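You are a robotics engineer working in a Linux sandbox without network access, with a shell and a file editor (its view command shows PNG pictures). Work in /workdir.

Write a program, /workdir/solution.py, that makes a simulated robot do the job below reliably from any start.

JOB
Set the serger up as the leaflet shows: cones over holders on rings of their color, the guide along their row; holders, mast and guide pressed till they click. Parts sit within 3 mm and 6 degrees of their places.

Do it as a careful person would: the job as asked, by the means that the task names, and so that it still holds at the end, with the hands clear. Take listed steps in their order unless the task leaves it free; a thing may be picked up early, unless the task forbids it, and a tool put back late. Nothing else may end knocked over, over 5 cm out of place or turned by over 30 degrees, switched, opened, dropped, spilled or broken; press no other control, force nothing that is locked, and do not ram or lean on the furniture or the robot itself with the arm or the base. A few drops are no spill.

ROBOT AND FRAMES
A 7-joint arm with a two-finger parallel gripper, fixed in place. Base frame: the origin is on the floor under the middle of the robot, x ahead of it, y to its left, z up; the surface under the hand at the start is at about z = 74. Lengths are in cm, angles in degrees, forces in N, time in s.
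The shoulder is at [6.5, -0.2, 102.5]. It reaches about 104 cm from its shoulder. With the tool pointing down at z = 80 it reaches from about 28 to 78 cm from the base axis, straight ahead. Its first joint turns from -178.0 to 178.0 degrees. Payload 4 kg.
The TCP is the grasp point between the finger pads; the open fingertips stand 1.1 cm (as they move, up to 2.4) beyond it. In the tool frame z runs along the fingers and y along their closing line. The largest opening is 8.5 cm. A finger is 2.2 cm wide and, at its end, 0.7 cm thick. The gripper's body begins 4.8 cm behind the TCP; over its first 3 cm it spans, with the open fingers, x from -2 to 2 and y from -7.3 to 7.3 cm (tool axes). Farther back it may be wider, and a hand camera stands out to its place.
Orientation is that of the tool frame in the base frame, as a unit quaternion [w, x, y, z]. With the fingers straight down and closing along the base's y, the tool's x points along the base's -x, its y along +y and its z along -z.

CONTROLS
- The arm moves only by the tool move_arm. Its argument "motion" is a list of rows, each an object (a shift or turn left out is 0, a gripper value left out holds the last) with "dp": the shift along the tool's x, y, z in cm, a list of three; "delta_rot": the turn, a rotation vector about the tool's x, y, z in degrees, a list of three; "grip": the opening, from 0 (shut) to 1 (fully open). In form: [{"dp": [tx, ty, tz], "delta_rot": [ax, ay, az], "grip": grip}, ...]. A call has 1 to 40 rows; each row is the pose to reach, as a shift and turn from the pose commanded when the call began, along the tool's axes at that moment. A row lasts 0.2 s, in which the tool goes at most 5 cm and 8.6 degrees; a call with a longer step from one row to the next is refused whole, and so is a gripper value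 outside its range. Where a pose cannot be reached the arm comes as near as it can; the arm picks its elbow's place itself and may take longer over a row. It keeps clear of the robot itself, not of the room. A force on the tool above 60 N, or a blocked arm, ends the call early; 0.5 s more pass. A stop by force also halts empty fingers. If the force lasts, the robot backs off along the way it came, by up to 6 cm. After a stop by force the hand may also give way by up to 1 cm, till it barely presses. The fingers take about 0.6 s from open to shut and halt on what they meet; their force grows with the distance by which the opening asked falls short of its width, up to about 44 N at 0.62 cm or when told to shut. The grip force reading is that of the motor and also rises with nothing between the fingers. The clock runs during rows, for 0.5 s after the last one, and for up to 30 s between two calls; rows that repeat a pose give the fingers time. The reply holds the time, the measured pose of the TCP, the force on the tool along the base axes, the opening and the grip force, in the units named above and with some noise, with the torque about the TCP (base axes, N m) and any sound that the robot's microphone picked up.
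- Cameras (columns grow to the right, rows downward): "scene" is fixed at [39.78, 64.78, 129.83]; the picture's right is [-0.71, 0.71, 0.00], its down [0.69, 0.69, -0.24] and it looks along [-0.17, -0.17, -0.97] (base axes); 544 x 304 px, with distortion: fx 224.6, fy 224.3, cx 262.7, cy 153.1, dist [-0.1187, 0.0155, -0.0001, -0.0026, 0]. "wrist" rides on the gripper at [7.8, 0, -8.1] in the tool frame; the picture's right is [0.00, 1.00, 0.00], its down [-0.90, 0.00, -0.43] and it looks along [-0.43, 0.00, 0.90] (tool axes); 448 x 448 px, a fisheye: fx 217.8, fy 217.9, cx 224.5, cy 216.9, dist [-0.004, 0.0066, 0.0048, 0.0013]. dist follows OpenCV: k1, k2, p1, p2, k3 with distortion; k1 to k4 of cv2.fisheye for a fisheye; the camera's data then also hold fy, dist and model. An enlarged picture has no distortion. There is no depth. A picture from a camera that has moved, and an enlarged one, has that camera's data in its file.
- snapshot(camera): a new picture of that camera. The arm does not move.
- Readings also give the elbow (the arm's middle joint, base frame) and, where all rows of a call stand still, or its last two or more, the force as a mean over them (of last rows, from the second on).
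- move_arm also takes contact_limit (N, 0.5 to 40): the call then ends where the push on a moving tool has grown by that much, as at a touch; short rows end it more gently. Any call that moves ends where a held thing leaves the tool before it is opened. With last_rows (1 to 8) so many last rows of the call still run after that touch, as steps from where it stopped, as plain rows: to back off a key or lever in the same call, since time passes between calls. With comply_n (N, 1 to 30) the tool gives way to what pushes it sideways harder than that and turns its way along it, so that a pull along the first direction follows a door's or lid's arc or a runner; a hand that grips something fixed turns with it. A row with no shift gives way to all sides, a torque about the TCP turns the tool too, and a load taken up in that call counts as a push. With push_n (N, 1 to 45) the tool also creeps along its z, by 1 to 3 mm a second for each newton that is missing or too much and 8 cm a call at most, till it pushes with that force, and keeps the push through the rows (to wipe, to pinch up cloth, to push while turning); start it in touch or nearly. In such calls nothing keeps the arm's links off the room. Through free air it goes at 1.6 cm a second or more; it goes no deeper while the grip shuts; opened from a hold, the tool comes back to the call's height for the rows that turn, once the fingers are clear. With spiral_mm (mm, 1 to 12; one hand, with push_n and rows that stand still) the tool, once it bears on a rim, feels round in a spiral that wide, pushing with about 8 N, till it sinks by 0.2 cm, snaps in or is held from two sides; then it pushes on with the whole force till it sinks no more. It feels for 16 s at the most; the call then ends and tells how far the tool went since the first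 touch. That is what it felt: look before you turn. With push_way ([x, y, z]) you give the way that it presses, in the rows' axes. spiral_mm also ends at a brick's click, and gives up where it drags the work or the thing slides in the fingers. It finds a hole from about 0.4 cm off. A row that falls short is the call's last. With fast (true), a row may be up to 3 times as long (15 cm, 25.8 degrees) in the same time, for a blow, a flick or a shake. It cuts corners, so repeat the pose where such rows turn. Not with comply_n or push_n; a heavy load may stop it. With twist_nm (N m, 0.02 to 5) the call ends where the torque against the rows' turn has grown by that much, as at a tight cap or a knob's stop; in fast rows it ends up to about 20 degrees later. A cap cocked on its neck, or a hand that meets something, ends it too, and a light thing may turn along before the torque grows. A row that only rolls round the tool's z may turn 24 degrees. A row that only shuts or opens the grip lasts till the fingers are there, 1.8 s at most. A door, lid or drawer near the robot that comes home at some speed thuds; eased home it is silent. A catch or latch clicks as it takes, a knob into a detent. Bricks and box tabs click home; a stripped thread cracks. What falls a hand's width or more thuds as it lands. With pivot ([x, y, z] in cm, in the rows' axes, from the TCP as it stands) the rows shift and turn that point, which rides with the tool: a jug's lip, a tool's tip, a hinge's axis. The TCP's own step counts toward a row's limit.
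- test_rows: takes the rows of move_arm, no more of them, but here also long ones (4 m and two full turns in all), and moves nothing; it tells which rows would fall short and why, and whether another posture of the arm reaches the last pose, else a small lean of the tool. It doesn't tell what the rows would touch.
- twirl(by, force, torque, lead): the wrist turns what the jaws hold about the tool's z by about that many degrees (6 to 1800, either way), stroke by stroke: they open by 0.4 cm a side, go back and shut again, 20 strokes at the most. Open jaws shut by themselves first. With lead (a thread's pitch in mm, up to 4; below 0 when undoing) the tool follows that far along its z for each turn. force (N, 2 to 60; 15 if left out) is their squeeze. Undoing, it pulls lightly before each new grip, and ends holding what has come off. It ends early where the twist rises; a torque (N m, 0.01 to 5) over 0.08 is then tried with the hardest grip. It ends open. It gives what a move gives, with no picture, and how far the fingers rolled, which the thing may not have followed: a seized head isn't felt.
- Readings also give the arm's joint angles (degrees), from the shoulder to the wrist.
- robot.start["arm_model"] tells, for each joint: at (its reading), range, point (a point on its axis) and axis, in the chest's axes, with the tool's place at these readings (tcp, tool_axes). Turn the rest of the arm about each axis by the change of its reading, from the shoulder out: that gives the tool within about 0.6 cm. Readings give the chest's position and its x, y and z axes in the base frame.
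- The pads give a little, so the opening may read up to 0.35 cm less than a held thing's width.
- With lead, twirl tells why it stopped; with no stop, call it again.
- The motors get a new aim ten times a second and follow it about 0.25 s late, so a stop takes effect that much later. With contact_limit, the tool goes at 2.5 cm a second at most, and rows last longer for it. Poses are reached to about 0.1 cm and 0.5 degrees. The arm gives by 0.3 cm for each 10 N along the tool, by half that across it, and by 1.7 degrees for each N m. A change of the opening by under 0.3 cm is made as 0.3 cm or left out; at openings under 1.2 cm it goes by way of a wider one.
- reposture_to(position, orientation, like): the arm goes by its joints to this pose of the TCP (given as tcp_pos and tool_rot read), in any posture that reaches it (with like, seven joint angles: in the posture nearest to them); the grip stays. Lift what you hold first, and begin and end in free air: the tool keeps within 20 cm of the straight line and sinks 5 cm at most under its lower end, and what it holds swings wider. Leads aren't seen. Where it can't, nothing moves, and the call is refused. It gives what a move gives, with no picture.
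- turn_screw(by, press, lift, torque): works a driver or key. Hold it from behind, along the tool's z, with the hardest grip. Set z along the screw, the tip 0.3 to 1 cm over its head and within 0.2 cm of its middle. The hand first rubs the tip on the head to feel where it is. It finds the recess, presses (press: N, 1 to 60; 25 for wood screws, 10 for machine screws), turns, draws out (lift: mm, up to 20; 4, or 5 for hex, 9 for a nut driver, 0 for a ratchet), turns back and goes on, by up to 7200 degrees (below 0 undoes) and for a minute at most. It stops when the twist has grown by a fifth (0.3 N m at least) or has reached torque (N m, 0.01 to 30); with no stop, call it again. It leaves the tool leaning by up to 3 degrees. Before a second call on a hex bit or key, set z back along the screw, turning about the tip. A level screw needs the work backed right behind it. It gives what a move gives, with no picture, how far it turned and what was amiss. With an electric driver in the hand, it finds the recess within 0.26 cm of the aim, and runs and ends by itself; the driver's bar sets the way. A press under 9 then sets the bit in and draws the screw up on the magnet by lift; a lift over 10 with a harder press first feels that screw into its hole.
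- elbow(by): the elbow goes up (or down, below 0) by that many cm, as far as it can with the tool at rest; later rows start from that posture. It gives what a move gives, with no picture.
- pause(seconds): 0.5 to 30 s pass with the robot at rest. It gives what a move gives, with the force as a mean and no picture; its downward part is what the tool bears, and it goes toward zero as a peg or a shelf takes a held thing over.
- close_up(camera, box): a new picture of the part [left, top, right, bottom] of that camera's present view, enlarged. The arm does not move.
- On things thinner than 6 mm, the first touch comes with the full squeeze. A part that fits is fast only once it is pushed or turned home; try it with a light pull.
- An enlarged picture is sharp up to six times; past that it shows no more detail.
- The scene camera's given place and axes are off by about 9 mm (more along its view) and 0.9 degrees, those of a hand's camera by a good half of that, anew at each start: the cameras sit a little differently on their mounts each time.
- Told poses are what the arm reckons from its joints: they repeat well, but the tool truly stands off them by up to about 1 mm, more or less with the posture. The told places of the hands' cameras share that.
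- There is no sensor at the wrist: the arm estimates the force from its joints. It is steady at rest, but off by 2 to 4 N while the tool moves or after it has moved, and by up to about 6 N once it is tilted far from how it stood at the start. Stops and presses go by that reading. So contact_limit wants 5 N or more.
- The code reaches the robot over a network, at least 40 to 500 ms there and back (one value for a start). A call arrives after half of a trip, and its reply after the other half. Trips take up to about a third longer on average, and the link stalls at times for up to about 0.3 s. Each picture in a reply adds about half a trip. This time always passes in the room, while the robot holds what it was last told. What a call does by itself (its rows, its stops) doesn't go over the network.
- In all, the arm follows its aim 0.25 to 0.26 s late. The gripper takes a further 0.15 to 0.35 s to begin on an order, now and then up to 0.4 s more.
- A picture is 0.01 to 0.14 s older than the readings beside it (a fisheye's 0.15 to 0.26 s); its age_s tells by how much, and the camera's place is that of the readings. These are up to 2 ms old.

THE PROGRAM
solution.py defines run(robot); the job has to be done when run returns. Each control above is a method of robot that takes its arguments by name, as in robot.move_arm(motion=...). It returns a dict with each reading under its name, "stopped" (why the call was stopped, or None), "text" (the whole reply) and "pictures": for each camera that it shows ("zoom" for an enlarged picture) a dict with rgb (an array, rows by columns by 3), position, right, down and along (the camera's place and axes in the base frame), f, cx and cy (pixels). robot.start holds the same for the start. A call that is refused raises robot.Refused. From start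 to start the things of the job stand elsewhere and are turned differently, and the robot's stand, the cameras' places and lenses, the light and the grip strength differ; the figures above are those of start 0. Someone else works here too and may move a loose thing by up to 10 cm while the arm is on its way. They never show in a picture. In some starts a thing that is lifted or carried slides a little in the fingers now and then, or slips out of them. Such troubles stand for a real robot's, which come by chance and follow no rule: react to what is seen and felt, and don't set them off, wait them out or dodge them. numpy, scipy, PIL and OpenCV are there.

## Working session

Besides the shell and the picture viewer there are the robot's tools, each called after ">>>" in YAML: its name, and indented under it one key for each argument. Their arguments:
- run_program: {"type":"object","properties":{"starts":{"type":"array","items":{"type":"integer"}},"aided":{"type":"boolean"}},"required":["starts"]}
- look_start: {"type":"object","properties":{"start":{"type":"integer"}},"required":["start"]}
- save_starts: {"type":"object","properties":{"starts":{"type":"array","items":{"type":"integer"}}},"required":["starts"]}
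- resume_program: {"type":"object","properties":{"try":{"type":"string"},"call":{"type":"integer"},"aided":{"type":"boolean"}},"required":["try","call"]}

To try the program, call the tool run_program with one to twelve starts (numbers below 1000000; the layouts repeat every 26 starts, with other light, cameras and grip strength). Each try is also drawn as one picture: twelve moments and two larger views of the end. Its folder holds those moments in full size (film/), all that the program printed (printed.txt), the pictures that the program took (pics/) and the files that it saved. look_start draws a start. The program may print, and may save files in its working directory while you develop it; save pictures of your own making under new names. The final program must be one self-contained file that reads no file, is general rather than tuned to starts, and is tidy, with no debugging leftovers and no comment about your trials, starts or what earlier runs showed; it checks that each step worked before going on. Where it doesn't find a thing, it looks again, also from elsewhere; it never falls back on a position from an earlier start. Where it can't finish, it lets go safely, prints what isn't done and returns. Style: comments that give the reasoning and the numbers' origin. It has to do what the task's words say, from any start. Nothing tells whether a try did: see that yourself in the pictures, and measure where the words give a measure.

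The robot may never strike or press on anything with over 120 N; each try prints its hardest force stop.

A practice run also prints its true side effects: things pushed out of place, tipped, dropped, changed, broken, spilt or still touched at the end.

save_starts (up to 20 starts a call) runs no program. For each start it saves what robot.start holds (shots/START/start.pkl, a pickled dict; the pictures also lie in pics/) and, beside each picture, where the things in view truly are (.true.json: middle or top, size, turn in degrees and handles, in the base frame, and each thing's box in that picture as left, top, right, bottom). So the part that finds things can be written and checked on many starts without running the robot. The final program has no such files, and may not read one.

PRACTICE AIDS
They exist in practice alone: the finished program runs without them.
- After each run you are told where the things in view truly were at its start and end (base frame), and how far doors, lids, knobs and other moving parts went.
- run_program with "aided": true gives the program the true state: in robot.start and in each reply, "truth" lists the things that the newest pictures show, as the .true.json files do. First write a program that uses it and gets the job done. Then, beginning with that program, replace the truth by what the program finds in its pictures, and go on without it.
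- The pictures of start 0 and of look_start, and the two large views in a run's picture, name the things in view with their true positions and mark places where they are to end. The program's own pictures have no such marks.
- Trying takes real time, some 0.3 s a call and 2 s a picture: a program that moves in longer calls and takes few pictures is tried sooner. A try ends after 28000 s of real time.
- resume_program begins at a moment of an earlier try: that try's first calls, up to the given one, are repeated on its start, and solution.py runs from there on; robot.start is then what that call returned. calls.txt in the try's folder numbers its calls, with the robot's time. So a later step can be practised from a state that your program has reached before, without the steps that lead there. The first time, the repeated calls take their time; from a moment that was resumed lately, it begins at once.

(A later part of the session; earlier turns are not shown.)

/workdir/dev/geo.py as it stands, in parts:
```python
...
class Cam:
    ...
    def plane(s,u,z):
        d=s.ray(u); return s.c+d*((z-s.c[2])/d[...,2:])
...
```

View /tmp/a.png

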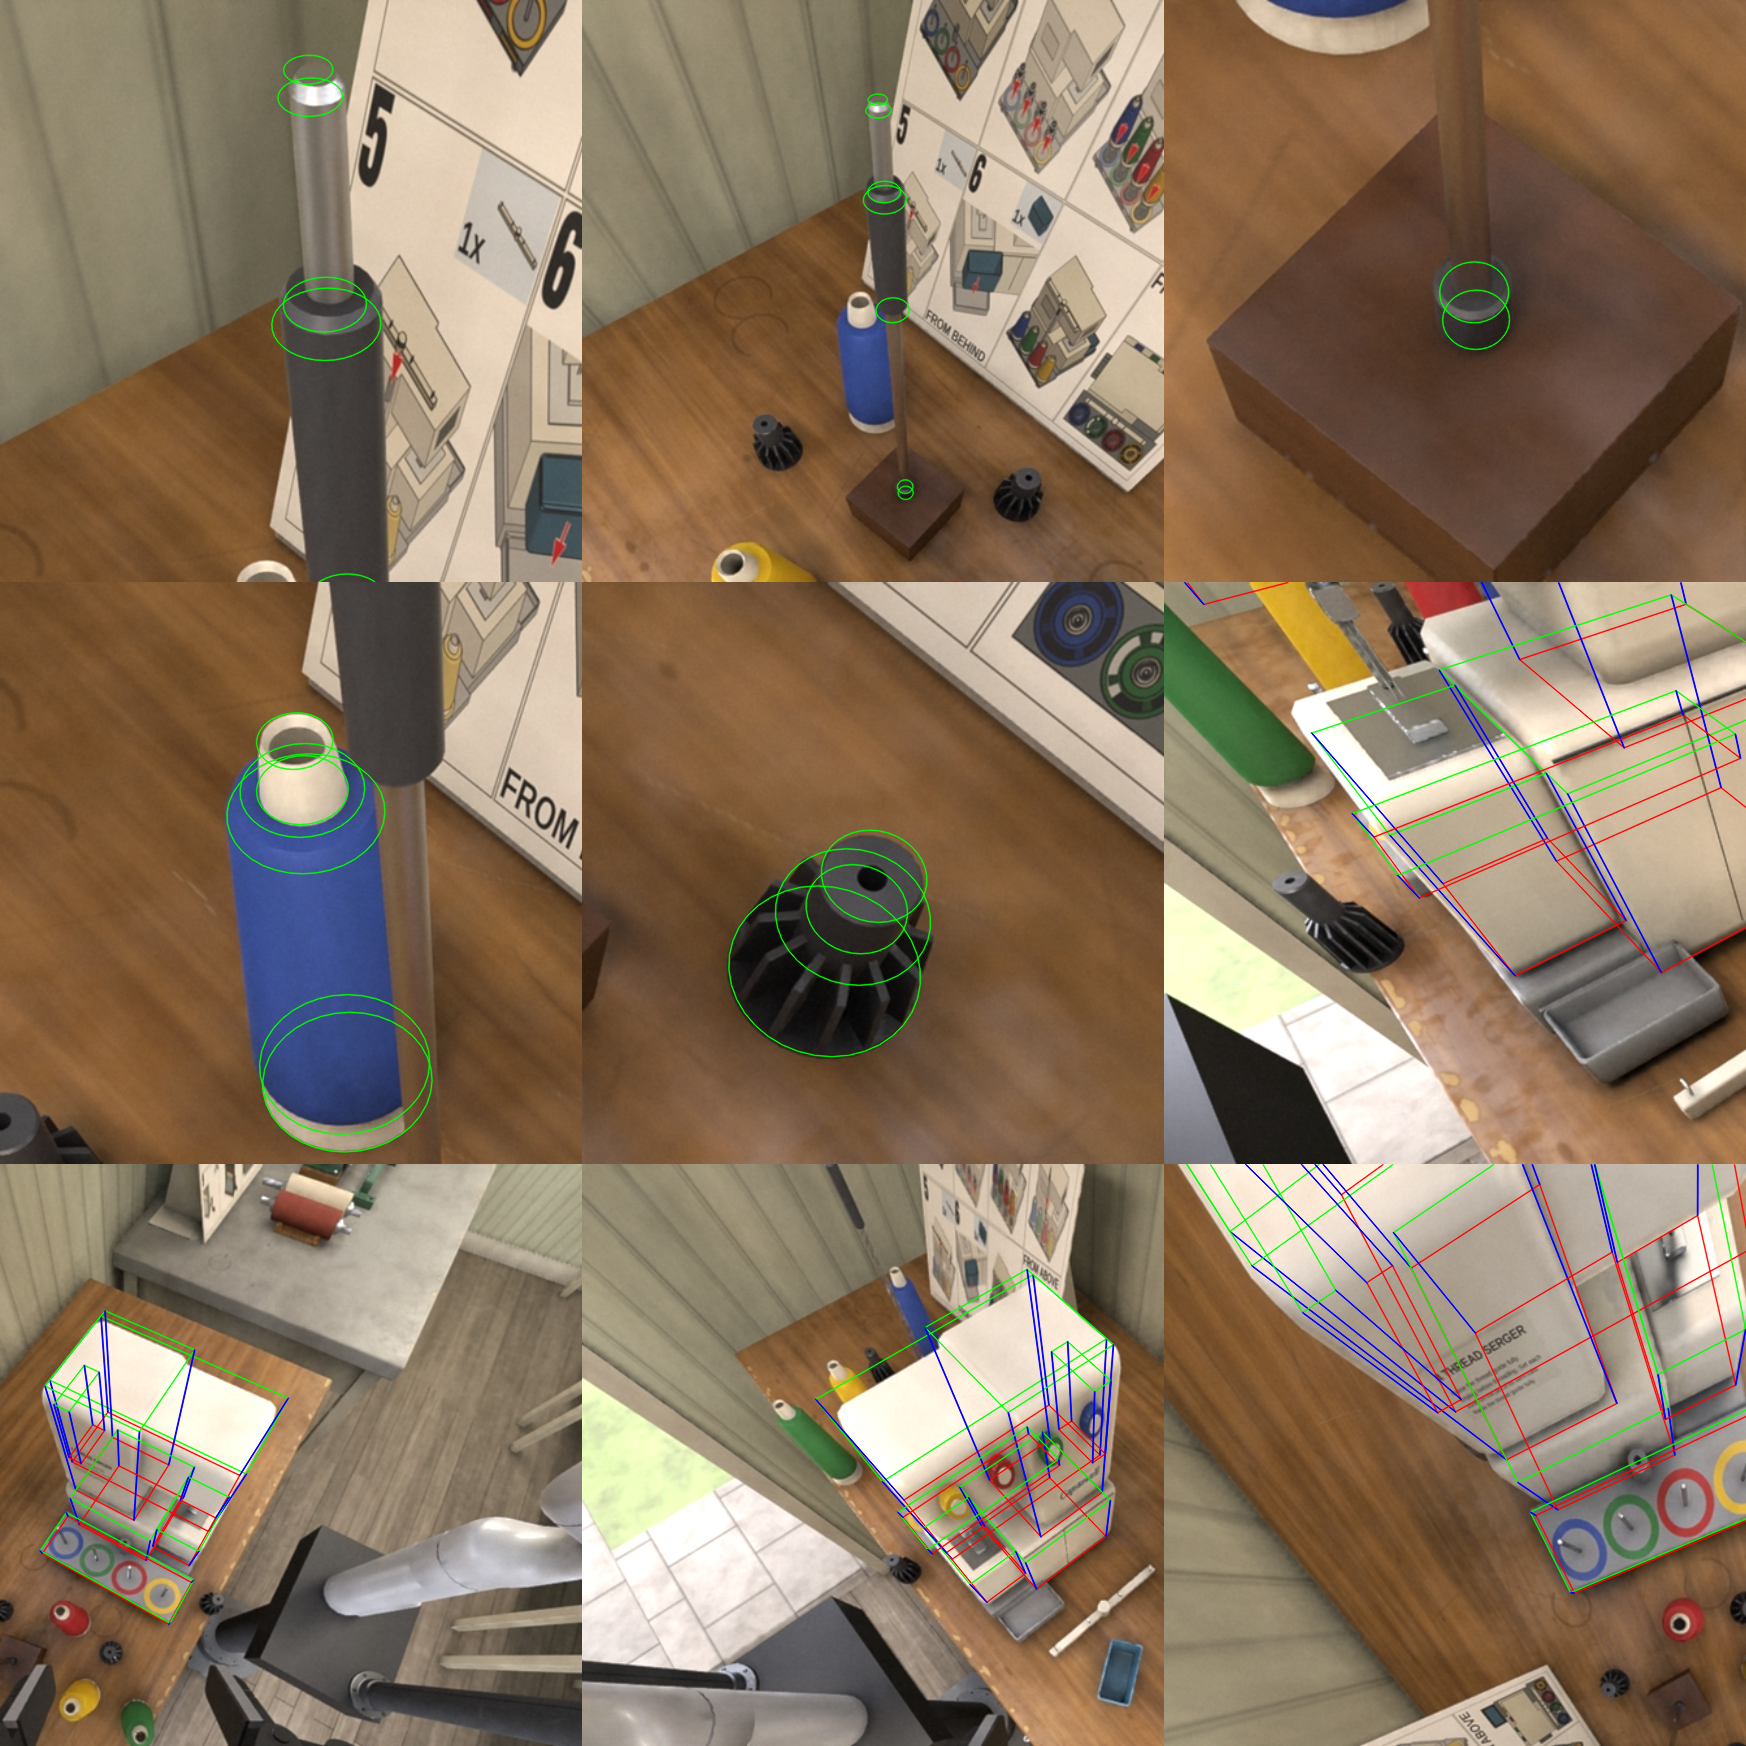

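View /tmp/b.png

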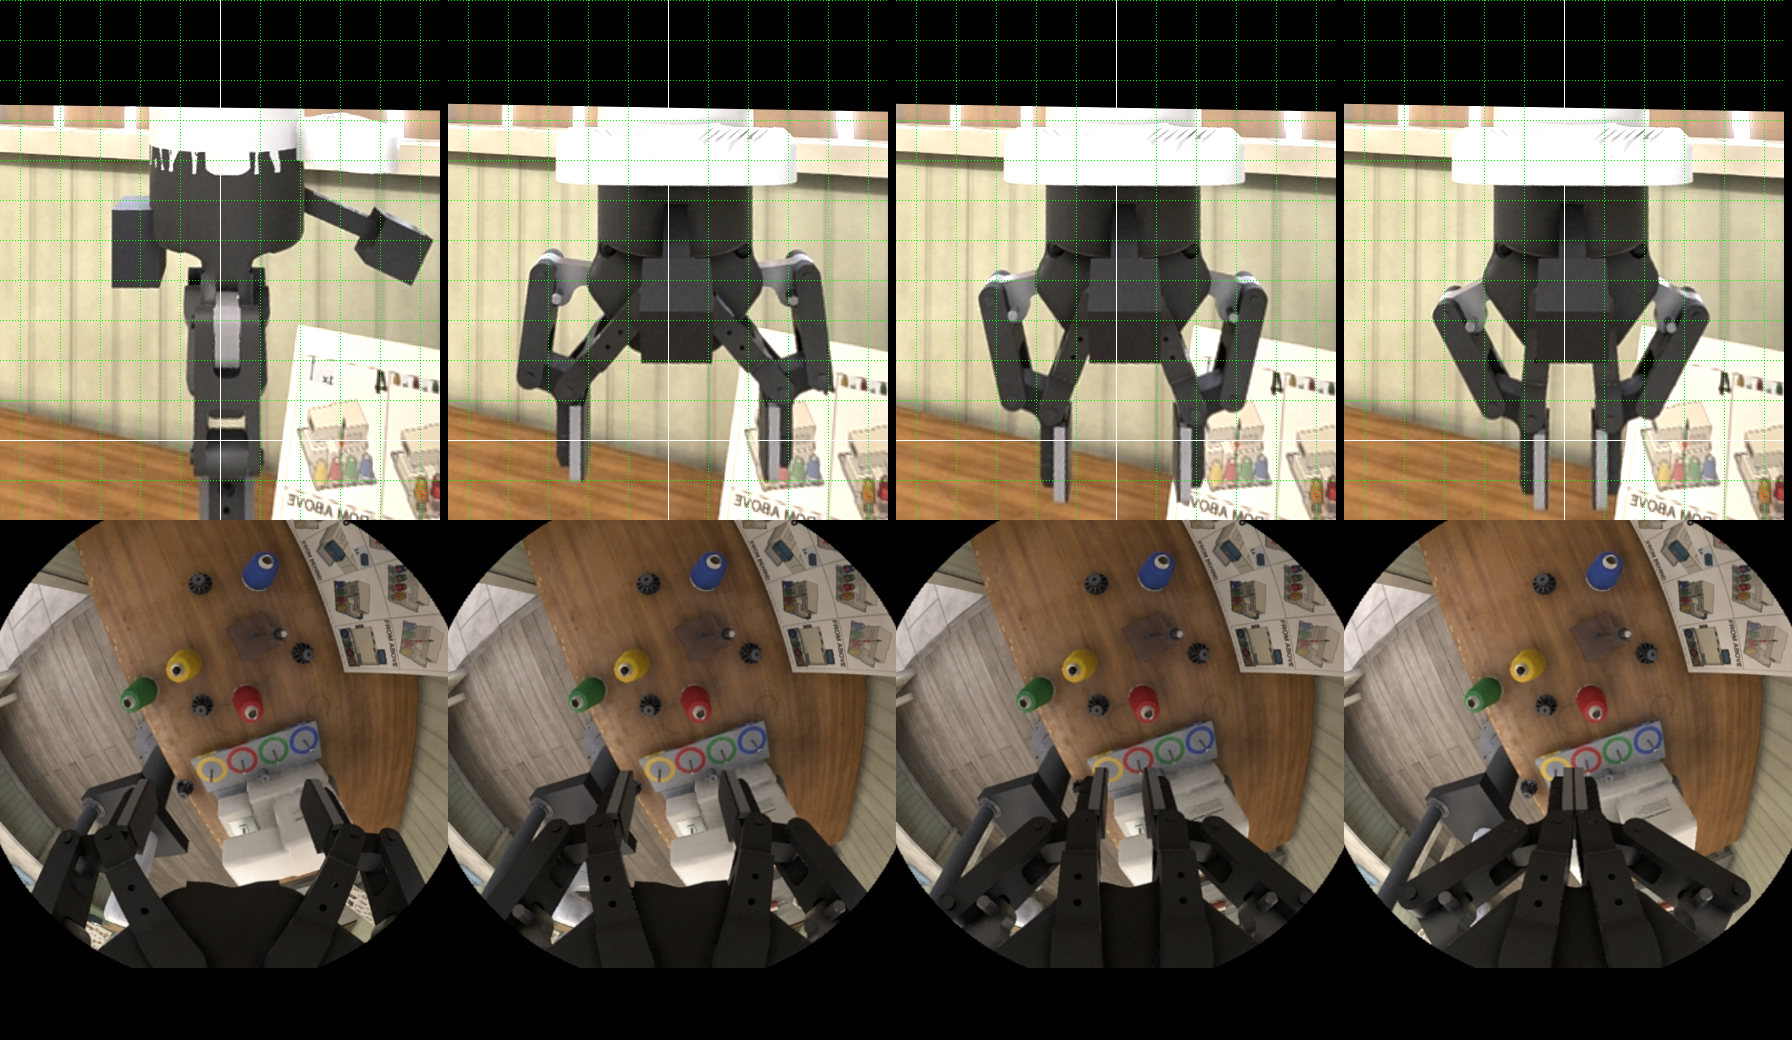

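```bash
cd /workdir && cat > dev/p1_base.py <<'E'
"""Sets a serger up in the order of its leaflet: holders, cones, mast, guide, trim catcher.

Everything is found with the wrist camera. The four coloured rings give the serger's pose
and also calibrate the camera's mount. Each part is found by fitting its outline, measured
again in the fingers, put in its place, and checked there.

Units are cm, degrees and N; poses are 4 x 4 matrices. Sizes of the serger, its parts and
the hand were measured by triangulation, unless a comment names another source.
"""
from dataclasses import dataclass, field
from itertools import product

import cv2
import numpy as np
from scipy.optimize import least_squares
from scipy.spatial.distance import cdist
from scipy.spatial.transform import Rotation


class Setback(Exception):
    """A step did not work out; it may be tried again."""


class Slipped(Setback):
    """The part is no longer between the fingers."""


# ---------------------------------------------------------------- poses

def shift(x=0.0, y=0.0, z=0.0):
    pose = np.eye(4)
    pose[:3, 3] = x, y, z
    return pose


def turn(x=0.0, y=0.0, z=0.0):
    """The pose of a rotation vector."""
    pose = np.eye(4)
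    pose[:3, :3] = cv2.Rodrigues(np.radians([x, y, z]))[0]
    return pose


inv = np.linalg.inv
norm = np.linalg.norm


def carry(pose, points):
    """Points of a pose's own frame, as seen from outside it."""
    return np.asarray(points, float) @ pose[:3, :3].T + pose[:3, 3]


def wrap(angle, period=360.0):
    return (angle + period / 2) % period - period / 2


def bearing(vector):
    return np.degrees(np.arctan2(vector[1], vector[0]))


def tilt_of(pose):
    return np.degrees(np.arccos(np.clip(pose[2, 2], -1, 1)))


def gap(a, b):
    """Distance and angle between two poses."""
    cosine = (np.trace(a[:3, :3].T @ b[:3, :3]) - 1) / 2
    return norm(a[:3, 3] - b[:3, 3]), np.degrees(np.arccos(np.clip(cosine, -1, 1)))


FINGERS_DOWN = turn(x=180)


def hand_pose(point, heading, lean=0.0, roll=0.0):
    """The camera's side of the hand faces `heading`; the fingertips swing that way by `lean`."""
    return shift(*point) @ turn(z=heading) @ turn(y=-lean) @ turn(x=roll) @ FINGERS_DOWN


def hand_angles(pose):
    rotation = Rotation.from_matrix((pose @ FINGERS_DOWN)[:3, :3])
    heading, pitch, roll = rotation.as_euler('ZYX', degrees=True)
    return heading, -pitch, roll


# ---------------------------------------------------------------- shapes

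def lathe(*profile):
    """Corner points of a round piece, from (height, radius) pairs."""
    angles = np.radians(np.arange(0, 360, 10))
    return np.vstack([np.c_[r * np.cos(angles), r * np.sin(angles), np.full(36, z)]
                      for z, r in profile])


def slab(length, width, low, high, rounding=0.0):
    """Corner points of a box with rounded upright edges."""
    disc = lathe((low, rounding), (high, rounding))[::3]
    return np.unique(np.vstack([disc + [x * (length / 2 - rounding), y * (width / 2 - rounding), 0]
                                for x, y in product((-1, 1), repeat=2)]), axis=0)


def chain(start, end, count):
    """A row of balls (x, y, z, radius); the planner sees all that moves as such balls."""
    return np.linspace(start, end, count)


def carry_balls(pose, balls):
    return np.c_[carry(pose, balls[:, :3]), balls[:, 3]]


TABLE = 74.0                 # from the task's description

# The serger's frame: origin on the table under the middle of the ring row, x from the yellow
# ring to the blue one, y away from the machine's body.
COLOURS = ('yellow', 'red', 'green', 'blue')
RING_X = (-11.4, -3.8, 3.8, 11.4)
RING_RADII = (2.59, 3.63)
PLATE = 3.2
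PIN_TOP = 8.2
SOCKET = (0.0, -4.7, 6.2)    # its mouth
TRAY = (-7.9, -26.7, 0.7)    # the middle of its floor
MAST_FOOT = 2.6              # the rod under the collar, which goes into the socket or the block
MAST_SHOULDER = 22.5         # top of the sleeve, on which the guide comes to rest
MAST_LENGTH = 24.4
BLOCK_HEIGHT = 3.4

# Boxes (x, x, y, y, z, z) in the serger's frame.
SERGER_BOXES = np.array([
    (-12.5, 12.5, -20.5, -9.0, 14.0, 24.6),      # head
    (0.0, 12.7, -21.7, -7.8, 9.0, 24.6),         # column
    (-10.2, 11.2, -22.7, -20.0, 18.3, 21.9),     # tension dials
    (12.5, 15.2, -19.5, -10.5, 8.0, 20.0),       # hand wheel
    (-4.7, 13.2, -23.6, -5.9, 0.0, 9.6),         # bed
    (-13.2, -4.5, -21.0, -8.3, 0.0, 9.4),        # free arm
    (-13.9, 13.9, -23.6, -5.9, 0.0, 3.2),        # foot
    (-15.2, 15.2, -6.0, 4.1, 0.0, PLATE),        # ring plate
    (-13.3, -2.5, -29.8, -23.6, 0.0, 2.2),       # tray
])
E
cat > dev/p2_arm.py <<'E'


# ---------------------------------------------------------------- the arm

FULL_OPENING = 8.5
WRIST_TO_TCP = 30.95         # this and the links' lengths: from robot.start['arm_model']
UPPER_ARM, FOREARM = 42.1, 31.4
SHOULDER = np.array([6.0, 0.0, 102.5])
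# The wrist camera on the tool, as the task describes it (columns: right, down, along, place).
CAMERA = np.array([[0, -0.903, -0.43, 7.7], [1, 0, 0, 0], [0, -0.43, 0.903, -8.1], [0, 0, 0, 1]])


def fingertip(opening):
    """How far the tips stand beyond the TCP: they swing on links of 5.7 cm, from 1.1 to 2.4."""
    return np.sqrt(5.715 ** 2 - (opening / 2 - 0.49) ** 2) - 3.27


def finger_balls(opening):
    """The fingers with their linkage."""
    y, tip = opening / 2, fingertip(opening)
    quarter = np.vstack([
        chain((0.6, y + 0.5, tip - 0.5, 0.6), (0.6, y + 0.7, tip - 3.6, 0.8), 5),
        chain((0.7, y + 1.0, tip - 4.6, 1.1), (0.9, 1.4, -8.0, 1.2), 4),
        chain((0.5, y + 2.4, tip - 5.0, 1.0), (0.5, 5.4 + opening / 9, -6.5 - opening / 4, 1.1), 4),
    ])
    return np.vstack([quarter * (a, b, 1, 1) for a, b in product((-1, 1), repeat=2)])


HAND_BALLS = np.vstack([
    chain((0, -1.5, -7.2, 2.5), (0, 1.5, -7.2, 2.5), 2),             # palm
    chain((0, 0, -11.5, 4.1), (0, 0, -WRIST_TO_TCP, 4.9), 8),        # wrist
    chain((4.5, 0, -12.0, 1.2), (8.3, 0, -9.7, 2.3), 3),             # camera on its bracket
    chain((6.5, -3.6, -15.0, 2.4), (6.5, 3.6, -15.0, 2.4), 4),       # sensor bar above it
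    chain((-4.2, -1.3, -9.2, 1.8), (-4.2, 1.3, -9.2, 1.8), 2),       # box on the hand's back
    chain((-4.2, -1.3, -11.2, 1.8), (-4.2, 1.3, -11.2, 1.8), 2),
])


def wrist_and_elbow(pose):
    """Where these joints are with the elbow up; None if the arm is too short or too folded."""
    wrist = carry(pose, (0, 0, -WRIST_TO_TCP))
    line = wrist - SHOULDER
    span, level = norm(line), norm(line[:2])
    if not 30 < span < UPPER_ARM + FOREARM - 1.0 or level < 20:
        return None
    slope = np.arctan2(line[2], level) + np.arccos(
        (span ** 2 + UPPER_ARM ** 2 - FOREARM ** 2) / (2 * span * UPPER_ARM))
    return wrist, SHOULDER + UPPER_ARM * np.r_[line[:2] / level * np.cos(slope), np.sin(slope)]


def reachable(pose):
    """Joints 6 and 7 end at 117 and 175 degrees; the margins leave room for the elbow's drift."""
    joints = wrist_and_elbow(pose)
    if joints is None:
        return False
    forearm = (joints[0] - joints[1]) / FOREARM
    hinge = np.cross(forearm, pose[:3, 2])
    bend = np.degrees(np.arctan2(norm(hinge), forearm @ pose[:3, 2]))
    return 15 < bend < 108 and -pose[:3, 1] @ hinge > np.cos(np.radians(150)) * norm(hinge)


def azimuth(pose):
    return bearing(pose[:3, 3] - SHOULDER)


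def between(start, end, step=4.0, swing=7.0):
    """Poses from start (left out) to end. They circle the shoulder, and the heading is counted
    from straight outward, so the last joint never has to pass its end."""
    def polar(pose):
        heading, lean, roll = hand_angles(pose)
        return np.array([norm(pose[:2, 3] - SHOULDER[:2]), azimuth(pose), pose[2, 3],
                         wrap(heading - azimuth(pose)), lean, roll])

    a, b = polar(start), polar(end)
    d = b - a
    length = norm([d[0], np.radians(d[1]) * max(a[0], b[0]), d[2]])
    angle = norm([d[1] + d[3], d[4]]) + abs(d[5])
    count = max(1, int(np.ceil(max(length / step, angle / swing))))
    poses = []
    for radius, around, z, heading, lean, roll in np.linspace(a, b, count + 1)[1:]:
        x, y = SHOULDER[:2] + radius * turn(z=around)[:2, 0]
        poses.append(hand_pose((x, y, z), around + heading, lean, roll))
    return poses


class Arm:
    """Moves by absolute poses and keeps the latest readings."""

    def __init__(self, robot):
        self.robot = robot
        self.clicks = 0
        self.held_width = None       # the opening at which a part was gripped
        self.read(robot.start)

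    def read(self, reply):
        self.reply = reply
        self.pose = shift(*reply['tcp_pos'])
        self.pose[:3, :3] = Rotation.from_quat(np.roll(reply['tool_rot'], -1)).as_matrix()
        self.opening = reply['grip_width']
        self.force = np.array(reply.get('mean force', reply['ft_force']))
        self.clicks += 'click' in reply['text']

    def send(self, poses, grip=None, **options):
        rows = []
        for pose in poses:
            step = inv(self.pose) @ pose
            rotation = Rotation.from_matrix(step[:3, :3]).as_rotvec(degrees=True)
            rows.append({'dp': step[:3, 3].tolist(), 'delta_rot': rotation.tolist()})
        if grip is not None:
            rows[0]['grip'] = float(np.clip(grip / FULL_OPENING, 0, 1))
        self.read(self.robot.move_arm(motion=rows, **options))

    def check_hold(self):
        if self.held_width is not None and self.opening < 0.4 * self.held_width:
            self.held_width = None
            raise Slipped('it slipped out of the fingers')

    def follow(self, poses):
        """Through free air. 20 rows a call keep each call's turn well under half a circle."""
        poses = poses + poses[-1:]           # the arm lags: one more row lets it settle
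        for first in range(0, len(poses), 20):
            part = poses[first:first + 20]
            self.send(part)
            self.check_hold()
            distance, angle = gap(self.pose, part[-1])
            if distance > 1.0 or angle > 3.0:
                raise Setback(f"the arm stopped short ({self.reply['stopped'] or 'out of reach'})")

    def go(self, pose, step=4.0):
        self.follow(between(self.pose, pose, step))

    def settle(self, pose):
        """Goes there, and trims what the move left over."""
        for _ in range(3):
            distance, angle = gap(self.pose, pose)
            if distance < 0.04 and angle < 0.2:
                break
            self.go(pose, step=2.0)

    def feel(self, pose, limit=7.0, step=0.5):
        """Goes toward the pose until it touches something; returns the way that is left."""
        poses = between(self.pose, pose, step, swing=3.0)
        for first in range(0, len(poses), 40):
            self.send(poses[first:first + 40], contact_limit=limit)
            if self.reply['stopped']:
                break
        return gap(self.pose, pose)[0]

    def grip(self, opening):
        self.held_width = None
        self.send([self.pose] * 2, grip=opening)

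    def unwind(self, pose):
        """Goes by the joints into the posture that the planner assumes: elbow up, links in a plane."""
        x, y, z, w = Rotation.from_matrix(pose[:3, :3]).as_quat().tolist()
        like = [azimuth(pose), 10, 0, 80, 0, 70, wrap(hand_angles(pose)[0] - azimuth(pose))]
        self.read(self.robot.reposture_to(position=pose[:3, 3].tolist(), orientation=[w, x, y, z],
                                          like=[float(angle) for angle in like]))
E
cat > dev/p3_view.py <<'E'


# ---------------------------------------------------------------- pictures

def lookup(image, pixels):
    """The image's values at an array of pixels (rows by columns by 2); 0 outside it."""
    pixels = np.clip(pixels, -10, 2000).astype(np.float32)
    return cv2.remap(image, pixels[..., 0], pixels[..., 1], cv2.INTER_LINEAR)


class View:
    """A picture of the wrist camera, fisheye or enlarged, with the camera's true pose."""

    def __init__(self, picture, mount):
        self.rgb = cv2.GaussianBlur(np.asarray(picture['rgb'], np.float32), (0, 0), 0.8)
        self.focal = np.array([picture['f'], picture.get('fy', picture['f'])])
        self.centre = np.array([picture['cx'], picture['cy']])
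        self.fisheye = picture['dist'] if picture.get('model') == 'fisheye' else None
        self.told = np.eye(4)
        self.told[:3] = np.transpose([picture[key] for key in ('right', 'down', 'along', 'position')])
        self.remount(mount)

    def remount(self, mount):
        self.pose = self.told @ mount
        self.eye = self.pose[:3, 3]

    def project(self, points):
        local = (np.asarray(points) - self.eye) @ self.pose[:3, :3]
        if self.fisheye is None:
            scale = 1 / np.maximum(local[..., 2:], 0.1)
        else:
            off = np.maximum(norm(local[..., :2], axis=-1, keepdims=True), 1e-9)
            angle = np.arctan2(off, local[..., 2:])
            scale = angle * np.polyval([*self.fisheye[::-1], 1], angle ** 2) / off
        return local[..., :2] * scale * self.focal + self.centre


def level_grid(middle, half, cell, z):
    """Points of a level square; looking them up in a picture gives a map seen from above."""
    ticks = np.arange(-half, half + cell / 2, cell)
    x, y = np.meshgrid(middle[0] + ticks, middle[1] + ticks)
    return np.dstack([x, y, np.full_like(x, z)])


def band(inner, outer, cell):
    """A kernel that averages over a ring."""
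    ticks = np.arange(-int(outer / cell), int(outer / cell) + 1) * cell
    radius = np.hypot(*np.meshgrid(ticks, ticks))
    kernel = ((radius >= inner) & (radius <= outer)).astype(np.float32)
    return kernel / kernel.sum()


# ---------------------------------------------------------------- the rings

# Each ring's colour against grey, as weights on red, green and blue.
RING_TINTS = np.float32([(0.5, 0.5, -1), (1, -1, 0), (-1, 1, 0), (-0.5, -0.5, 1)])


def spot_rings(view):
    """The serger's rough pose, or None: where all four rings stand out, in a row and in order."""
    cell = 0.4
    grid = level_grid(view.eye, 50, cell, TABLE + PLATE)
    tints = np.log(lookup(view.rgb, view.project(grid)) + 10) @ RING_TINTS.T
    ring = cv2.filter2D(tints, -1, band(2.7, 3.5, cell))
    inside = cv2.filter2D(tints, -1, band(0.0, 2.2, cell))
    contrast = ring - np.maximum(inside, 0)
    best, pose = 0.15, None                  # a ring gives 0.35 or more, wood grain next to 0
    for yaw in range(0, 360, 2):
        along = turn(z=yaw)[:2, 0] / cell
        rows = [cv2.warpAffine(contrast[..., k], np.c_[np.eye(2), -x * along], grid.shape[:2])
                for k, x in enumerate(RING_X)]
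        score = np.prod(np.maximum(rows, 0), axis=0) ** 0.25 * (np.min(rows, axis=0) > 0.1)
        if score.max() > best:
            x, y, _ = grid.reshape(-1, 3)[score.argmax()]
            best, pose = score.max(), shift(x, y, TABLE) @ turn(z=yaw)
    return pose


def ring_edges(view, serger, search):
    """The rings' edges within `search` cm of where they are expected: for each its point in the
    serger's frame, the pixel where it was seen, and the edge's normal in cm per pixel."""
    offsets = np.linspace(-search, search, 41)
    spokes = lathe((0, 1))
    found = []
    for (x, tint), (radius, sign) in product(zip(RING_X, RING_TINTS), zip(RING_RADII, (1, -1))):
        def pixels(radii, directions=spokes):
            return view.project(carry(serger, radii * directions + (x, 0, PLATE)))

        lines = pixels((radius + offsets)[:, None], spokes[:, None])
        profile = sign * lookup(view.rgb @ tint, lines)
        slope = np.gradient(profile, axis=1)
        peak = np.maximum(slope - slope.max(axis=1, keepdims=True) / 2, 1e-9)
        seen = pixels(radius + (peak @ offsets / peak.sum(axis=1))[:, None])
        tangent = pixels(radius, np.roll(spokes, 1, 0)) - pixels(radius, np.roll(spokes, -1, 0))
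        normal = tangent[:, ::-1] * (1, -1)
        normal *= 2 * search / np.sum(normal * (lines[:, -1] - lines[:, 0]), axis=1, keepdims=True)
        good = (lookup(view.clear, lines).min(axis=1) > 0.99) & (np.ptp(profile, axis=1) > 12)
        good &= peak.sum(axis=1) > 2
        found.append(np.c_[radius * spokes + (x, 0, PLATE), seen, normal][good])
    return np.vstack(found)


def fit_rings(views, serger, mount, searches, free_mount):
    """Refines the serger's pose, and with `free_mount` the camera's mount as well.
    Also returns how many edge points agree to half a millimetre."""
    # The mount is off by about 0.5 cm and 0.5 degrees (task); the table's height is known.
    spread = np.array([5, 5, 0.1, 10] + [0.5] * 6 * free_mount)

    def unpack(x):
        x = np.r_[x * spread, np.zeros(6)]
        return serger @ shift(*x[:3]) @ turn(z=x[3]), mount @ shift(*x[4:7]) @ turn(*x[7:10])

    def misfit(x):
        new_serger, new_mount = unpack(x)
        rows = []
        for view, edge in zip(views, edges):
            view.remount(new_mount)
            miss = view.project(carry(new_serger, edge[:, :3])) - edge[:, 3:5]
            rows.append(np.sum(miss * edge[:, 5:], axis=1))
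        return np.concatenate(rows + [0.05 * x])

    for search in searches:
        edges = [ring_edges(view, serger, search) for view in views]
        result = least_squares(misfit, np.zeros(len(spread)), loss='soft_l1', f_scale=0.05)
        agreeing = np.sum(abs(misfit(result.x)[:-len(spread)]) < 0.05)
        serger, mount = unpack(result.x)
    return serger, mount, agreeing
E
cat > dev/hook.py <<'E'


# ================= development hooks
import pickle as _pk, time as _tm
_LOG=[]
class _Spy:
    def __init__(s,r): s._r=r; s.start=r.start; s.Refused=r.Refused; s.n=0; s.last=r.start; s.truth=r.start.get('truth'); s.seen={}
    def __getattr__(s,name):
        f=getattr(s._r,name)
        def call(**k):
            import sys
            r=f(**k); s.n+=1
            st=[]; fr=sys._getframe(1)
            while fr and fr.f_code.co_name not in('run','_run'): st.append(fr.f_code.co_name); fr=fr.f_back
            st='>'.join([x for x in st[::-1] if x not in('send','follow','<lambda>','<genexpr>','work','attempt')])
            if r.get('truth') is not None: s.truth=r['truth']
            if 'tcp_pos' in r:
                s.last=r
                ex={a:b for a,b in r.items() if a not in('time_s','tcp_pos','tool_rot','ft_force','ft_torque','grip_width','finger_force','joint angles','elbow','chest position','chest axes','text','pictures','truth','mean force') and not a.startswith('joints allow') and b is not None}
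                T=shift(); T[:3,:3]=Rotation.from_quat(np.roll(r['tool_rot'],-1)).as_matrix()
                print(f"  #{s.n} {r['time_s']:.0f}s {st} p{r['tcp_pos']} a{np.round(hand_angles(T),1).tolist()} F{r['ft_force']} w{r['grip_width']} f{r['finger_force']:.0f} j3={r['joint angles'][2]:.0f}",{a:b for a,b in k.items() if a not in('motion','position','orientation','like','push_way')} or '',ex or '')
            for c,p in (r.get('pictures') or {}).items():
                p=dict(p); p['rgb']=cv2.imencode('.jpg',np.asarray(p['rgb'])[...,::-1],[1,97,cv2.IMWRITE_JPEG_SAMPLING_FACTOR,cv2.IMWRITE_JPEG_SAMPLING_FACTOR_444])[1]
                J=_JOB[0] if _JOB else None
                p.update(n=s.n,tag=st,truth=r.get('truth'),tcp=s.last['tcp_pos'],rot=s.last['tool_rot'],w=s.last['grip_width'],mount=getattr(J,'mount',None),serger=getattr(J,'serger',None),white=getattr(J,'white',None),fits=[])
                _LOG.append(p); print(f"  #{s.n} pic {len(_LOG)-1} {st}")
            return r
        return call
_JOB=[]
_init=Job.__init__
def _i(s,*a): _JOB.append(s); _init(s,*a)
Job.__init__=_i
_run=run
def run(robot):
    np.set_printoptions(precision=2,suppress=True,linewidth=200)
    try: _run(_Spy(robot))
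    finally: _pk.dump(_LOG,open('log.pkl','wb')); print('cpu %.0f'%_tm.process_time()); print(' '*1500)
E
cat > /tmp/t.py <<'E'
import pickle
for f in ('p1_base','p2_arm','p3_view'): exec(open(f'/workdir/dev/{f}.py').read())
import json,time
np.set_printoptions(precision=1,suppress=True)
for i in range(26):
    s=pickle.load(open(f'/workdir/shots/{i}/start.pkl','rb')); v=View(s['pictures']['wrist'],np.eye(4)); t=time.time(); S=spot_rings(v)
    print(i,None if S is None else (S[:2,3],round(bearing(S[:,0])),round(azimuth(S)),round(norm(S[:2,3]-SHOULDER[:2]))),round(time.time()-t,2))
E
python3 /tmp/t.py
```

```text
0 (array([33.9, 43.6]), 46, 57, 52) 0.34
1 (array([56.3,  2. ]), 0, 2, 50) 0.34
2 None 0.34
3 None 0.35
4 (array([51. , 15.8]), 0, 19, 48) 0.34
5 None 0.35
6 (array([51.5, 15.9]), 0, 19, 48) 0.35
7 None 0.34
8 (array([ 55.1, -25.7]), -46, -28, 55) 0.34
9 (array([50.7, 15.5]), 0, 19, 47) 0.33
10 (array([46.4, 40.1]), 44, 45, 57) 0.36
11 (array([32.2, 40.4]), 44, 57, 48) 0.35
12 (array([56.4, 21. ]), 0, 23, 55) 0.34
13 None 0.36
14 None 0.34
15 (array([51.3, 16.1]), 0, 20, 48) 0.35
16 (array([50.9,  5.6]), 0, 7, 45) 0.34
17 (array([25. , 47.3]), 44, 68, 51) 0.33
18 (array([32.1, 40.6]), 46, 57, 48) 0.33
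19 None 0.34
20 (array([46.1, 34.2]), 42, 40, 53) 0.33
21 (array([ 40.4, -32. ]), -46, -43, 47) 0.34
22 (array([56.4, 20.6]), 0, 22, 54) 0.34
23 (array([51.1, -3.8]), 0, -5, 45) 0.34
24 (array([ 54.7, -18.2]), -44, -21, 52) 0.34
25 (array([51.5,  5.4]), 0, 7, 46) 0.34
```

```bash
cd /workdir && cat > dev/x_job.py <<'E'

@dataclass
class Kind:
    name: str
    balls: np.ndarray
    width: float
    opening: float
    depth: float
    holds: list
    period: float = 0

def round_holds(z): return [((0,0,z),h) for h in range(0,360,15)]
HOLDER=Kind('cone holder',np.vstack([np.c_[lathe((0.9,1.5))[::6],np.full(6,1.1)],[(0,0,3,1.5)]]),2.35,4.2,0.7,round_holds(3.45))
CONE=Kind('serger cone',np.vstack([np.c_[lathe((1,2))[::6],np.full(6,1.3)],chain((0,0,3,3),(0,0,9,2.4),4)]),4.9,6.6,0.5,round_holds(7.0))
MAST=Kind('thread mast',chain((0,0,.6,.9),(0,0,23.8,.9),18),1.6,4.0,1.8,round_holds(20.5))
BLOCK=Kind('mast block',np.array([(x,y,1.7,2.2) for x,y in product((-2.6,0,2.6),repeat=2)]),0,0,0,[])
GUIDE=Kind('thread guide',np.vstack([chain((-12,0,1,1.1),(12,0,1,1.1),17),[(0,0,1.4,1.5)]]),2.2,4.2,1.0,[((0,0,1.6),h+d) for h in(0,180) for d in (0,-15,15)],180)
CATCHER=Kind('trim catcher',np.array([(x,y,z,1.5) for x,y,z in product((-3.9,-1.3,1.3,3.9),(-1.5,1.5),(1.2,3.8))]),.25,2.0,1.3,[((0,y,3.7),h) for y in(-2.48,2.48) for h in(0,180)]+[((x,0,3.7),h) for x in(-4.88,4.88) for h in(90,270)],180)

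@dataclass(eq=False)
class Part:
    kind: Kind
    pose: np.ndarray
    colour: str=''

class Job:
    def __init__(self, robot):
        self.robot=robot; self.arm=Arm(robot); self.mount=np.eye(4); self.serger=None; self.parts=[]
    def view(self, points=None, margin=4):
        if points is None:
            v=View(self.robot.snapshot(camera='wrist')['pictures']['wrist'],self.mount)
        else:
            lens=View(self.robot.start['pictures']['wrist'],self.mount); lens.told=self.arm.pose@CAMERA; lens.remount(self.mount)
            u=lens.project(points); lo,hi=u.min(0),u.max(0); half=max(37,(hi-lo).max()/2+margin); c=(lo+hi)/2
            box=np.clip(np.r_[c-half,c+half],0,447).round().astype(int).tolist()
            v=View(self.robot.close_up(camera='wrist',box=box)['pictures']['zoom'],self.mount)
        v.clear=np.ones(v.rgb.shape[:2],np.float32)
        for b in carry_balls(self.arm.pose,np.vstack([finger_balls(self.arm.opening),HAND_BALLS[:2]])):
            u=v.project(b[:3]+b[3]*lathe((-.7,.7),(0,1),(.7,.7))[::4]); cv2.fillConvexPoly(v.clear,cv2.convexHull(np.clip(u,-9999,9999).astype(np.int32)),0)
        return v
    def clearance(self, pose, opening, skip=None, held=None, hand=True):
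        j=wrist_and_elbow(pose)
        balls=[carry_balls(pose,np.vstack([finger_balls(opening),HAND_BALLS])),chain((*j[0],5),(*j[1],5.5),6)] if hand else []
        if held is not None: balls.append(carry_balls(pose@held,skip.kind.balls))
        balls=np.vstack(balls)
        oth=np.vstack([carry_balls(p.pose,p.kind.balls) for p in self.parts if p is not skip]+[carry_balls(self.serger,chain((x,0,4,.5),(x,0,7.8,.5),4)) for x in RING_X])
        d=(cdist(balls[:,:3],oth[:,:3])-oth[:,3]).min(1)
        q=carry(inv(self.serger),balls[:,:3]); B=SERGER_BOXES
        d=np.minimum(d,norm(np.maximum(np.maximum(B[:,::2]-q[:,None],q[:,None]-B[:,1::2]),0),axis=2).min(1))
        return (d-balls[:,3]).min()
    def travel(self,goal,skip=None,held=None):
        a=self.arm; start=a.pose; best=None
        def lifted(T,z):
            T=shift(z=max(0,z-T[2,3]))@T
            for _ in range(15):
                if reachable(T): break
                T=shift(*(-2*turn(z=azimuth(T))[:3,0]))@T
            return T
        for z in np.arange(min(start[2,3],goal[2,3]),126,4):
            A,B=lifted(start,z),lifted(goal,z); mid=between(A,B); path=between(start,A)+mid+between(B,goal)
            if not all(map(reachable,path)): continue
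            c=[self.clearance(T,a.opening,skip if held is not None else None,held) for T in path]
            sc=min(min(c)-min(c[0],c[-1],3)+.3,0)
            if best is None or sc>best[0]: best=sc,path,z,min(c)
            if sc>=0: break
        print('travel z',best[2:],best[0]); a.follow(best[1])
    def cost(self,T,opening,part):
        if not reachable(T) or not reachable(shift(z=9)@T): return 1e9
        c=min(self.clearance(shift(z=z)@T,opening,part) for z in(0,4,8))
        return 30*max(0,2.5-c)**2+1000*(c<.2)+abs(wrap(hand_angles(T)[0]-azimuth(T)))/30
    def plan(self,part,target):
        k=part.kind; best=(1e9,)
        for lean in (0,10,20,30,35):
            pc=None
            for hold,h in k.holds:
                G=hand_pose(np.add(hold,(0,0,.9*np.sin(np.radians(lean)))),h,lean)@shift(z=k.depth-fingertip(k.width))
                c=self.cost(part.pose@G,k.opening,part)+lean*2
                if c>=best[0]: continue
                if k.period or pc is None:
                    pc=min(((self.cost(target@turn(z=s)@G,k.width+1.2,part),s,target@turn(z=s)@G) for s in range(0,360,k.period or 15)),key=lambda x:x[0])
                if c+pc[0]<best[0]: best=(c+pc[0],part.pose@G,pc[2],inv(G))
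        print('plan',k.name,best[0],np.round(hand_angles(best[1])),np.round(hand_angles(best[2])),self.clearance(best[1],k.opening,part),self.clearance(best[2],k.width+1.2,part))
        return best[1:]
    def cam_pose(self,eye,h,lean):
        return hand_pose(eye,h,lean)@shift(*-CAMERA[:3,3])
    def setup(self):
        a=self.arm
        a.follow([shift(z=z)@a.pose for z in np.linspace(0,118-a.pose[2,3],6)[1:]])
        for i,az in enumerate((25,-25,70)):
            T=hand_pose(SHOULDER+carry(turn(z=az),(45,0,14)),az,20)
            a.unwind(T) if i==0 else a.go(T)
            a.follow([T]); S=spot_rings(self.view())
            if S is not None: break
        self.serger=S; yaw=bearing(S[:,0]); views=[]
        rings=carry(S,slab(32,9,PLATE,PLATE))
        for eye,h,lean in (((-2,6,48),10,25),((0,8,42),-80,10),((-8,4,42),0,30),((0,3,42),95,15)):
            a.go(self.cam_pose(carry(S,eye),yaw+h,lean)); views.append(self.view(rings))
        self.serger,self.mount,n=fit_rings(views,S,self.mount,(1.0,.6,.35),True)
        print('serger',self.serger[:3,3],bearing(self.serger[:,0]),self.mount[:3,3],Rotation.from_matrix(self.mount[:3,:3]).as_rotvec(degrees=True),n)
        things={}
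        for eye in ((-5,45,52),(3,20,52),(-12,2,52),(-5,-38,52)):
            e=carry(S,eye); a.go(self.cam_pose(e,bearing(e-SHOULDER),30)); self.view()
            for t in self.robot.truth: things[tuple(t['centre'])]=t
            v=self.view(carry(S,slab(50,50,0,0)+(0,eye[1],0)))
            for t in self.robot.truth: things[tuple(t['centre'])]=t
            views.append(v)
        for t in things.values():
            k=[k for k in(HOLDER,CONE,MAST,BLOCK,GUIDE,CATCHER) if k.name==t['name']]
            if k and k[0] is not BLOCK: self.parts.append(Part(k[0],shift(*t['centre'][:2],t['foot_top_z'][0])@turn(z=t['yaw'])))
            if k==[] : print(t)
            if k and k[0] is MAST: self.parts.append(Part(BLOCK,shift(*t['centre'][:2],74)@turn(z=t['yaw'])))
        for p in self.parts:
            if p.kind is CONE:
                c=np.array([lookup(v.rgb,v.project(carry(p.pose,lathe((9.3,1.8))))[None])[0] for v in views[4:6]]).reshape(-1,3).mean(0); hue=cv2.cvtColor(c[None,None],cv2.COLOR_RGB2HSV)[0,0,0]
                p.colour=COLOURS[np.argmin(abs(wrap(hue-np.array([45,0,130,228]))))]
            print(p.kind.name,p.colour,(inv(self.serger)@p.pose)[:3,3])
    def refresh(self):
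        self.view(); moved=False
        for t in self.robot.truth:
            ps=[p for p in self.parts if p.kind.name==t['name']]
            if ps:
                p=min(ps,key=lambda p:norm(p.pose[:2,3]-t['centre'][:2]))
                if norm(p.pose[:2,3]-t['centre'][:2])>.3:
                    print('MOVED',p.pose[:3,3],t); moved=True
                    p.pose=shift(*t['centre'][:2],t['foot_top_z'][0])@turn(z=t['yaw'])
        return moved
    def show(self,part,T,what):
        self.view(carry(T,part.kind.balls[:,:3]),25)
        t=[t for t in self.robot.truth if t['name']==part.kind.name]
        if t: t=min(t,key=lambda t:norm(T[:2,3]-t['centre'][:2])); print(what,'expected',T[:3,3],'true',t['centre'],t['foot_top_z'],t['tilt'],t['yaw'])
    def do(self,part,target,rise,press):
        a=self.arm; k=part.kind; target=self.serger@target
        a.grip(k.opening)
        for _ in range(3):
            pick,put,held=self.plan(part,target)
            self.travel(shift(z=8)@pick)
            if not self.refresh(): break
        self.show(part,part.pose,'hover')
        a.feel(pick); a.settle(pick); a.grip(0); a.held_width=a.opening
        a.go(shift(z=5)@pick,1.5); self.show(part,a.pose@held,'lifted')
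        self.travel(shift(z=rise+3)@put,part,held); a.settle(shift(z=rise+.7)@put); self.view(); self.show(part,a.pose@held,'over')
        left=a.feel(shift(z=-.5)@put)-.5; print('left',left); self.show(part,a.pose@held,'touch')
        if press and left<1.5:
            c=a.clicks
            for f in (15,25,35,45):
                a.send([a.pose]*5,push_n=f,push_way=(-a.pose[2,:3]).tolist()); print('height',a.pose[2,3]-put[2,3])
                if a.clicks>c: break
            self.show(part,a.pose@held,'pressed')
            a.send([shift(z=.2)@a.pose]*2)
        a.grip(k.width+1.2); a.go(shift(z=8)@put,2); part.pose=target; self.show(part,target,'done')
    def work(self):
        self.setup()
        H=[p for p in self.parts if p.kind is HOLDER]
        for p,x in zip(H,RING_X[::-1]): self.do(p,shift(x,0,PLATE),5,True)
        for c,x in list(zip(COLOURS,RING_X))[::-1]: self.do([p for p in self.parts if p.colour==c][0],shift(x,0,PLATE),5,False)
        g=lambda k:[p for p in self.parts if p.kind is k][0]
        self.do(g(MAST),shift(*SOCKET)@shift(z=-MAST_FOOT),MAST_FOOT,True)
        self.do(g(GUIDE),shift(*SOCKET)@shift(z=MAST_SHOULDER-MAST_FOOT),2,True)
        self.do(g(CATCHER),shift(*TRAY),1.6,False)

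def run(robot):
    Job(robot).work()
E
cat dev/p1_base.py dev/p2_arm.py dev/p3_view.py dev/x_job.py dev/hook.py > solution.py
```

```text
(no output)
```

>>> run_program:
  starts: [5]
  aided: true

```text
start 5: the program crashed; ended at 290 s after 165 calls; force stops 0; side effects: none; picture: runs/008_start5/film.png
truly, at the start (base frame, cm): serger cone middle [43.6, 45.7, 79.6], turned -133.0 degrees; serger cone middle [52.9, 34.1, 79.6], turned -110.0 degrees; serger cone middle [32.6, 43.9, 79.6], turned 130.0 degrees; serger cone middle [63.6, 58.3, 79.6], turned 103.0 degrees; trim catcher middle [47.6, -24.3, 76.5], turned -144.0 degrees; cone holder middle [43.3, 35.8, 76.0], turned 160.0 degrees; cone holder middle [30.1, 16.4, 76.0], turned -26.0 degrees; cone holder middle [52.2, 60.8, 76.0], turned 129.0 degrees; cone holder middle [67.8, 39.9, 76.0], turned 42.0 degrees; thread mast middle [58.2, 46.4, 87.0], turned -81.0 degrees; thread guide middle [53.7, -13.6, 75.2], turned 2.0 degrees
truly, at the end (base frame, cm): serger cone middle [43.6, 45.7, 79.6], turned -133.0 degrees; serger cone middle [53.1, 34.1, 79.6], turned -106.0 degrees; serger cone middle [55.1, 21.1, 84.1], turned 117.0 degrees; serger cone middle [62.7, 21.1, 84.1], turned 45.0 degrees; trim catcher middle [47.6, -24.3, 76.5], turned -144.0 degrees; cone holder middle [47.5, 21.1, 81.7], turned 68.0 degrees; cone holder middle [39.9, 21.0, 81.8], turned 51.0 degrees; thread mast middle [58.2, 46.4, 87.0], turned -81.0 degrees; thread guide middle [53.7, -13.6, 75.2], turned 2.0 degrees; mast block middle [58.2, 46.4, 75.7], turned -81.0 degrees; leaflet middle [85.4, 54.6, 87.3], turned -86.0 degrees
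                                                                                                                                                                                                                                                                                                                                                                                                                                                                                                                                                                                                                                                                                                                                                                                                                                                                                                                                                                                                                                                                                                                                                                                           
Traceback (most recent call last):
  File "solution.py", line 619, in run
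    try: _run(_Spy(robot))
         ~~~~^^^^^^^^^^^^^
  File "solution.py", line 583, in run
    Job(robot).work()
    ~~~~~~~~~~~~~~~^^
  File "solution.py", line 576, in work
    for c,x in list(zip(COLOURS,RING_X))[::-1]: self.do([p for p in self.parts if p.colour==c][0],shift(x,0,PLATE),5,False)
                                                ~~~~~~~^^^^^^^^^^^^^^^^^^^^^^^^^^^^^^^^^^^^^^^^^^^^^^^^^^^^^^^^^^^^^^^^^^^^
  File "solution.py", line 562, in do
    self.travel(shift(z=rise+3)@put,part,held); a.settle(shift(z=rise+.7)@put); self.view(); self.show(part,a.pose@held,'over')
    ~~~~~~~~~~~^^^^^^^^^^^^^^^^^^^^^^^^^^^^^^^
  File "solution.py", line 487, in travel
    print('travel z',best[2:],best[0]); a.follow(best[1])
                                        ~~~~~~~~^^^^^^^^^
  File "solution.py", line 263, in follow
    raise Setback(f"the arm stopped short ({self.reply['stopped'] or 'out of reach'})")
<run_path>.Setback: the arm stopped short (stopped in row 6: the held thing left the tool; the commanded pose is now the measured one)
```

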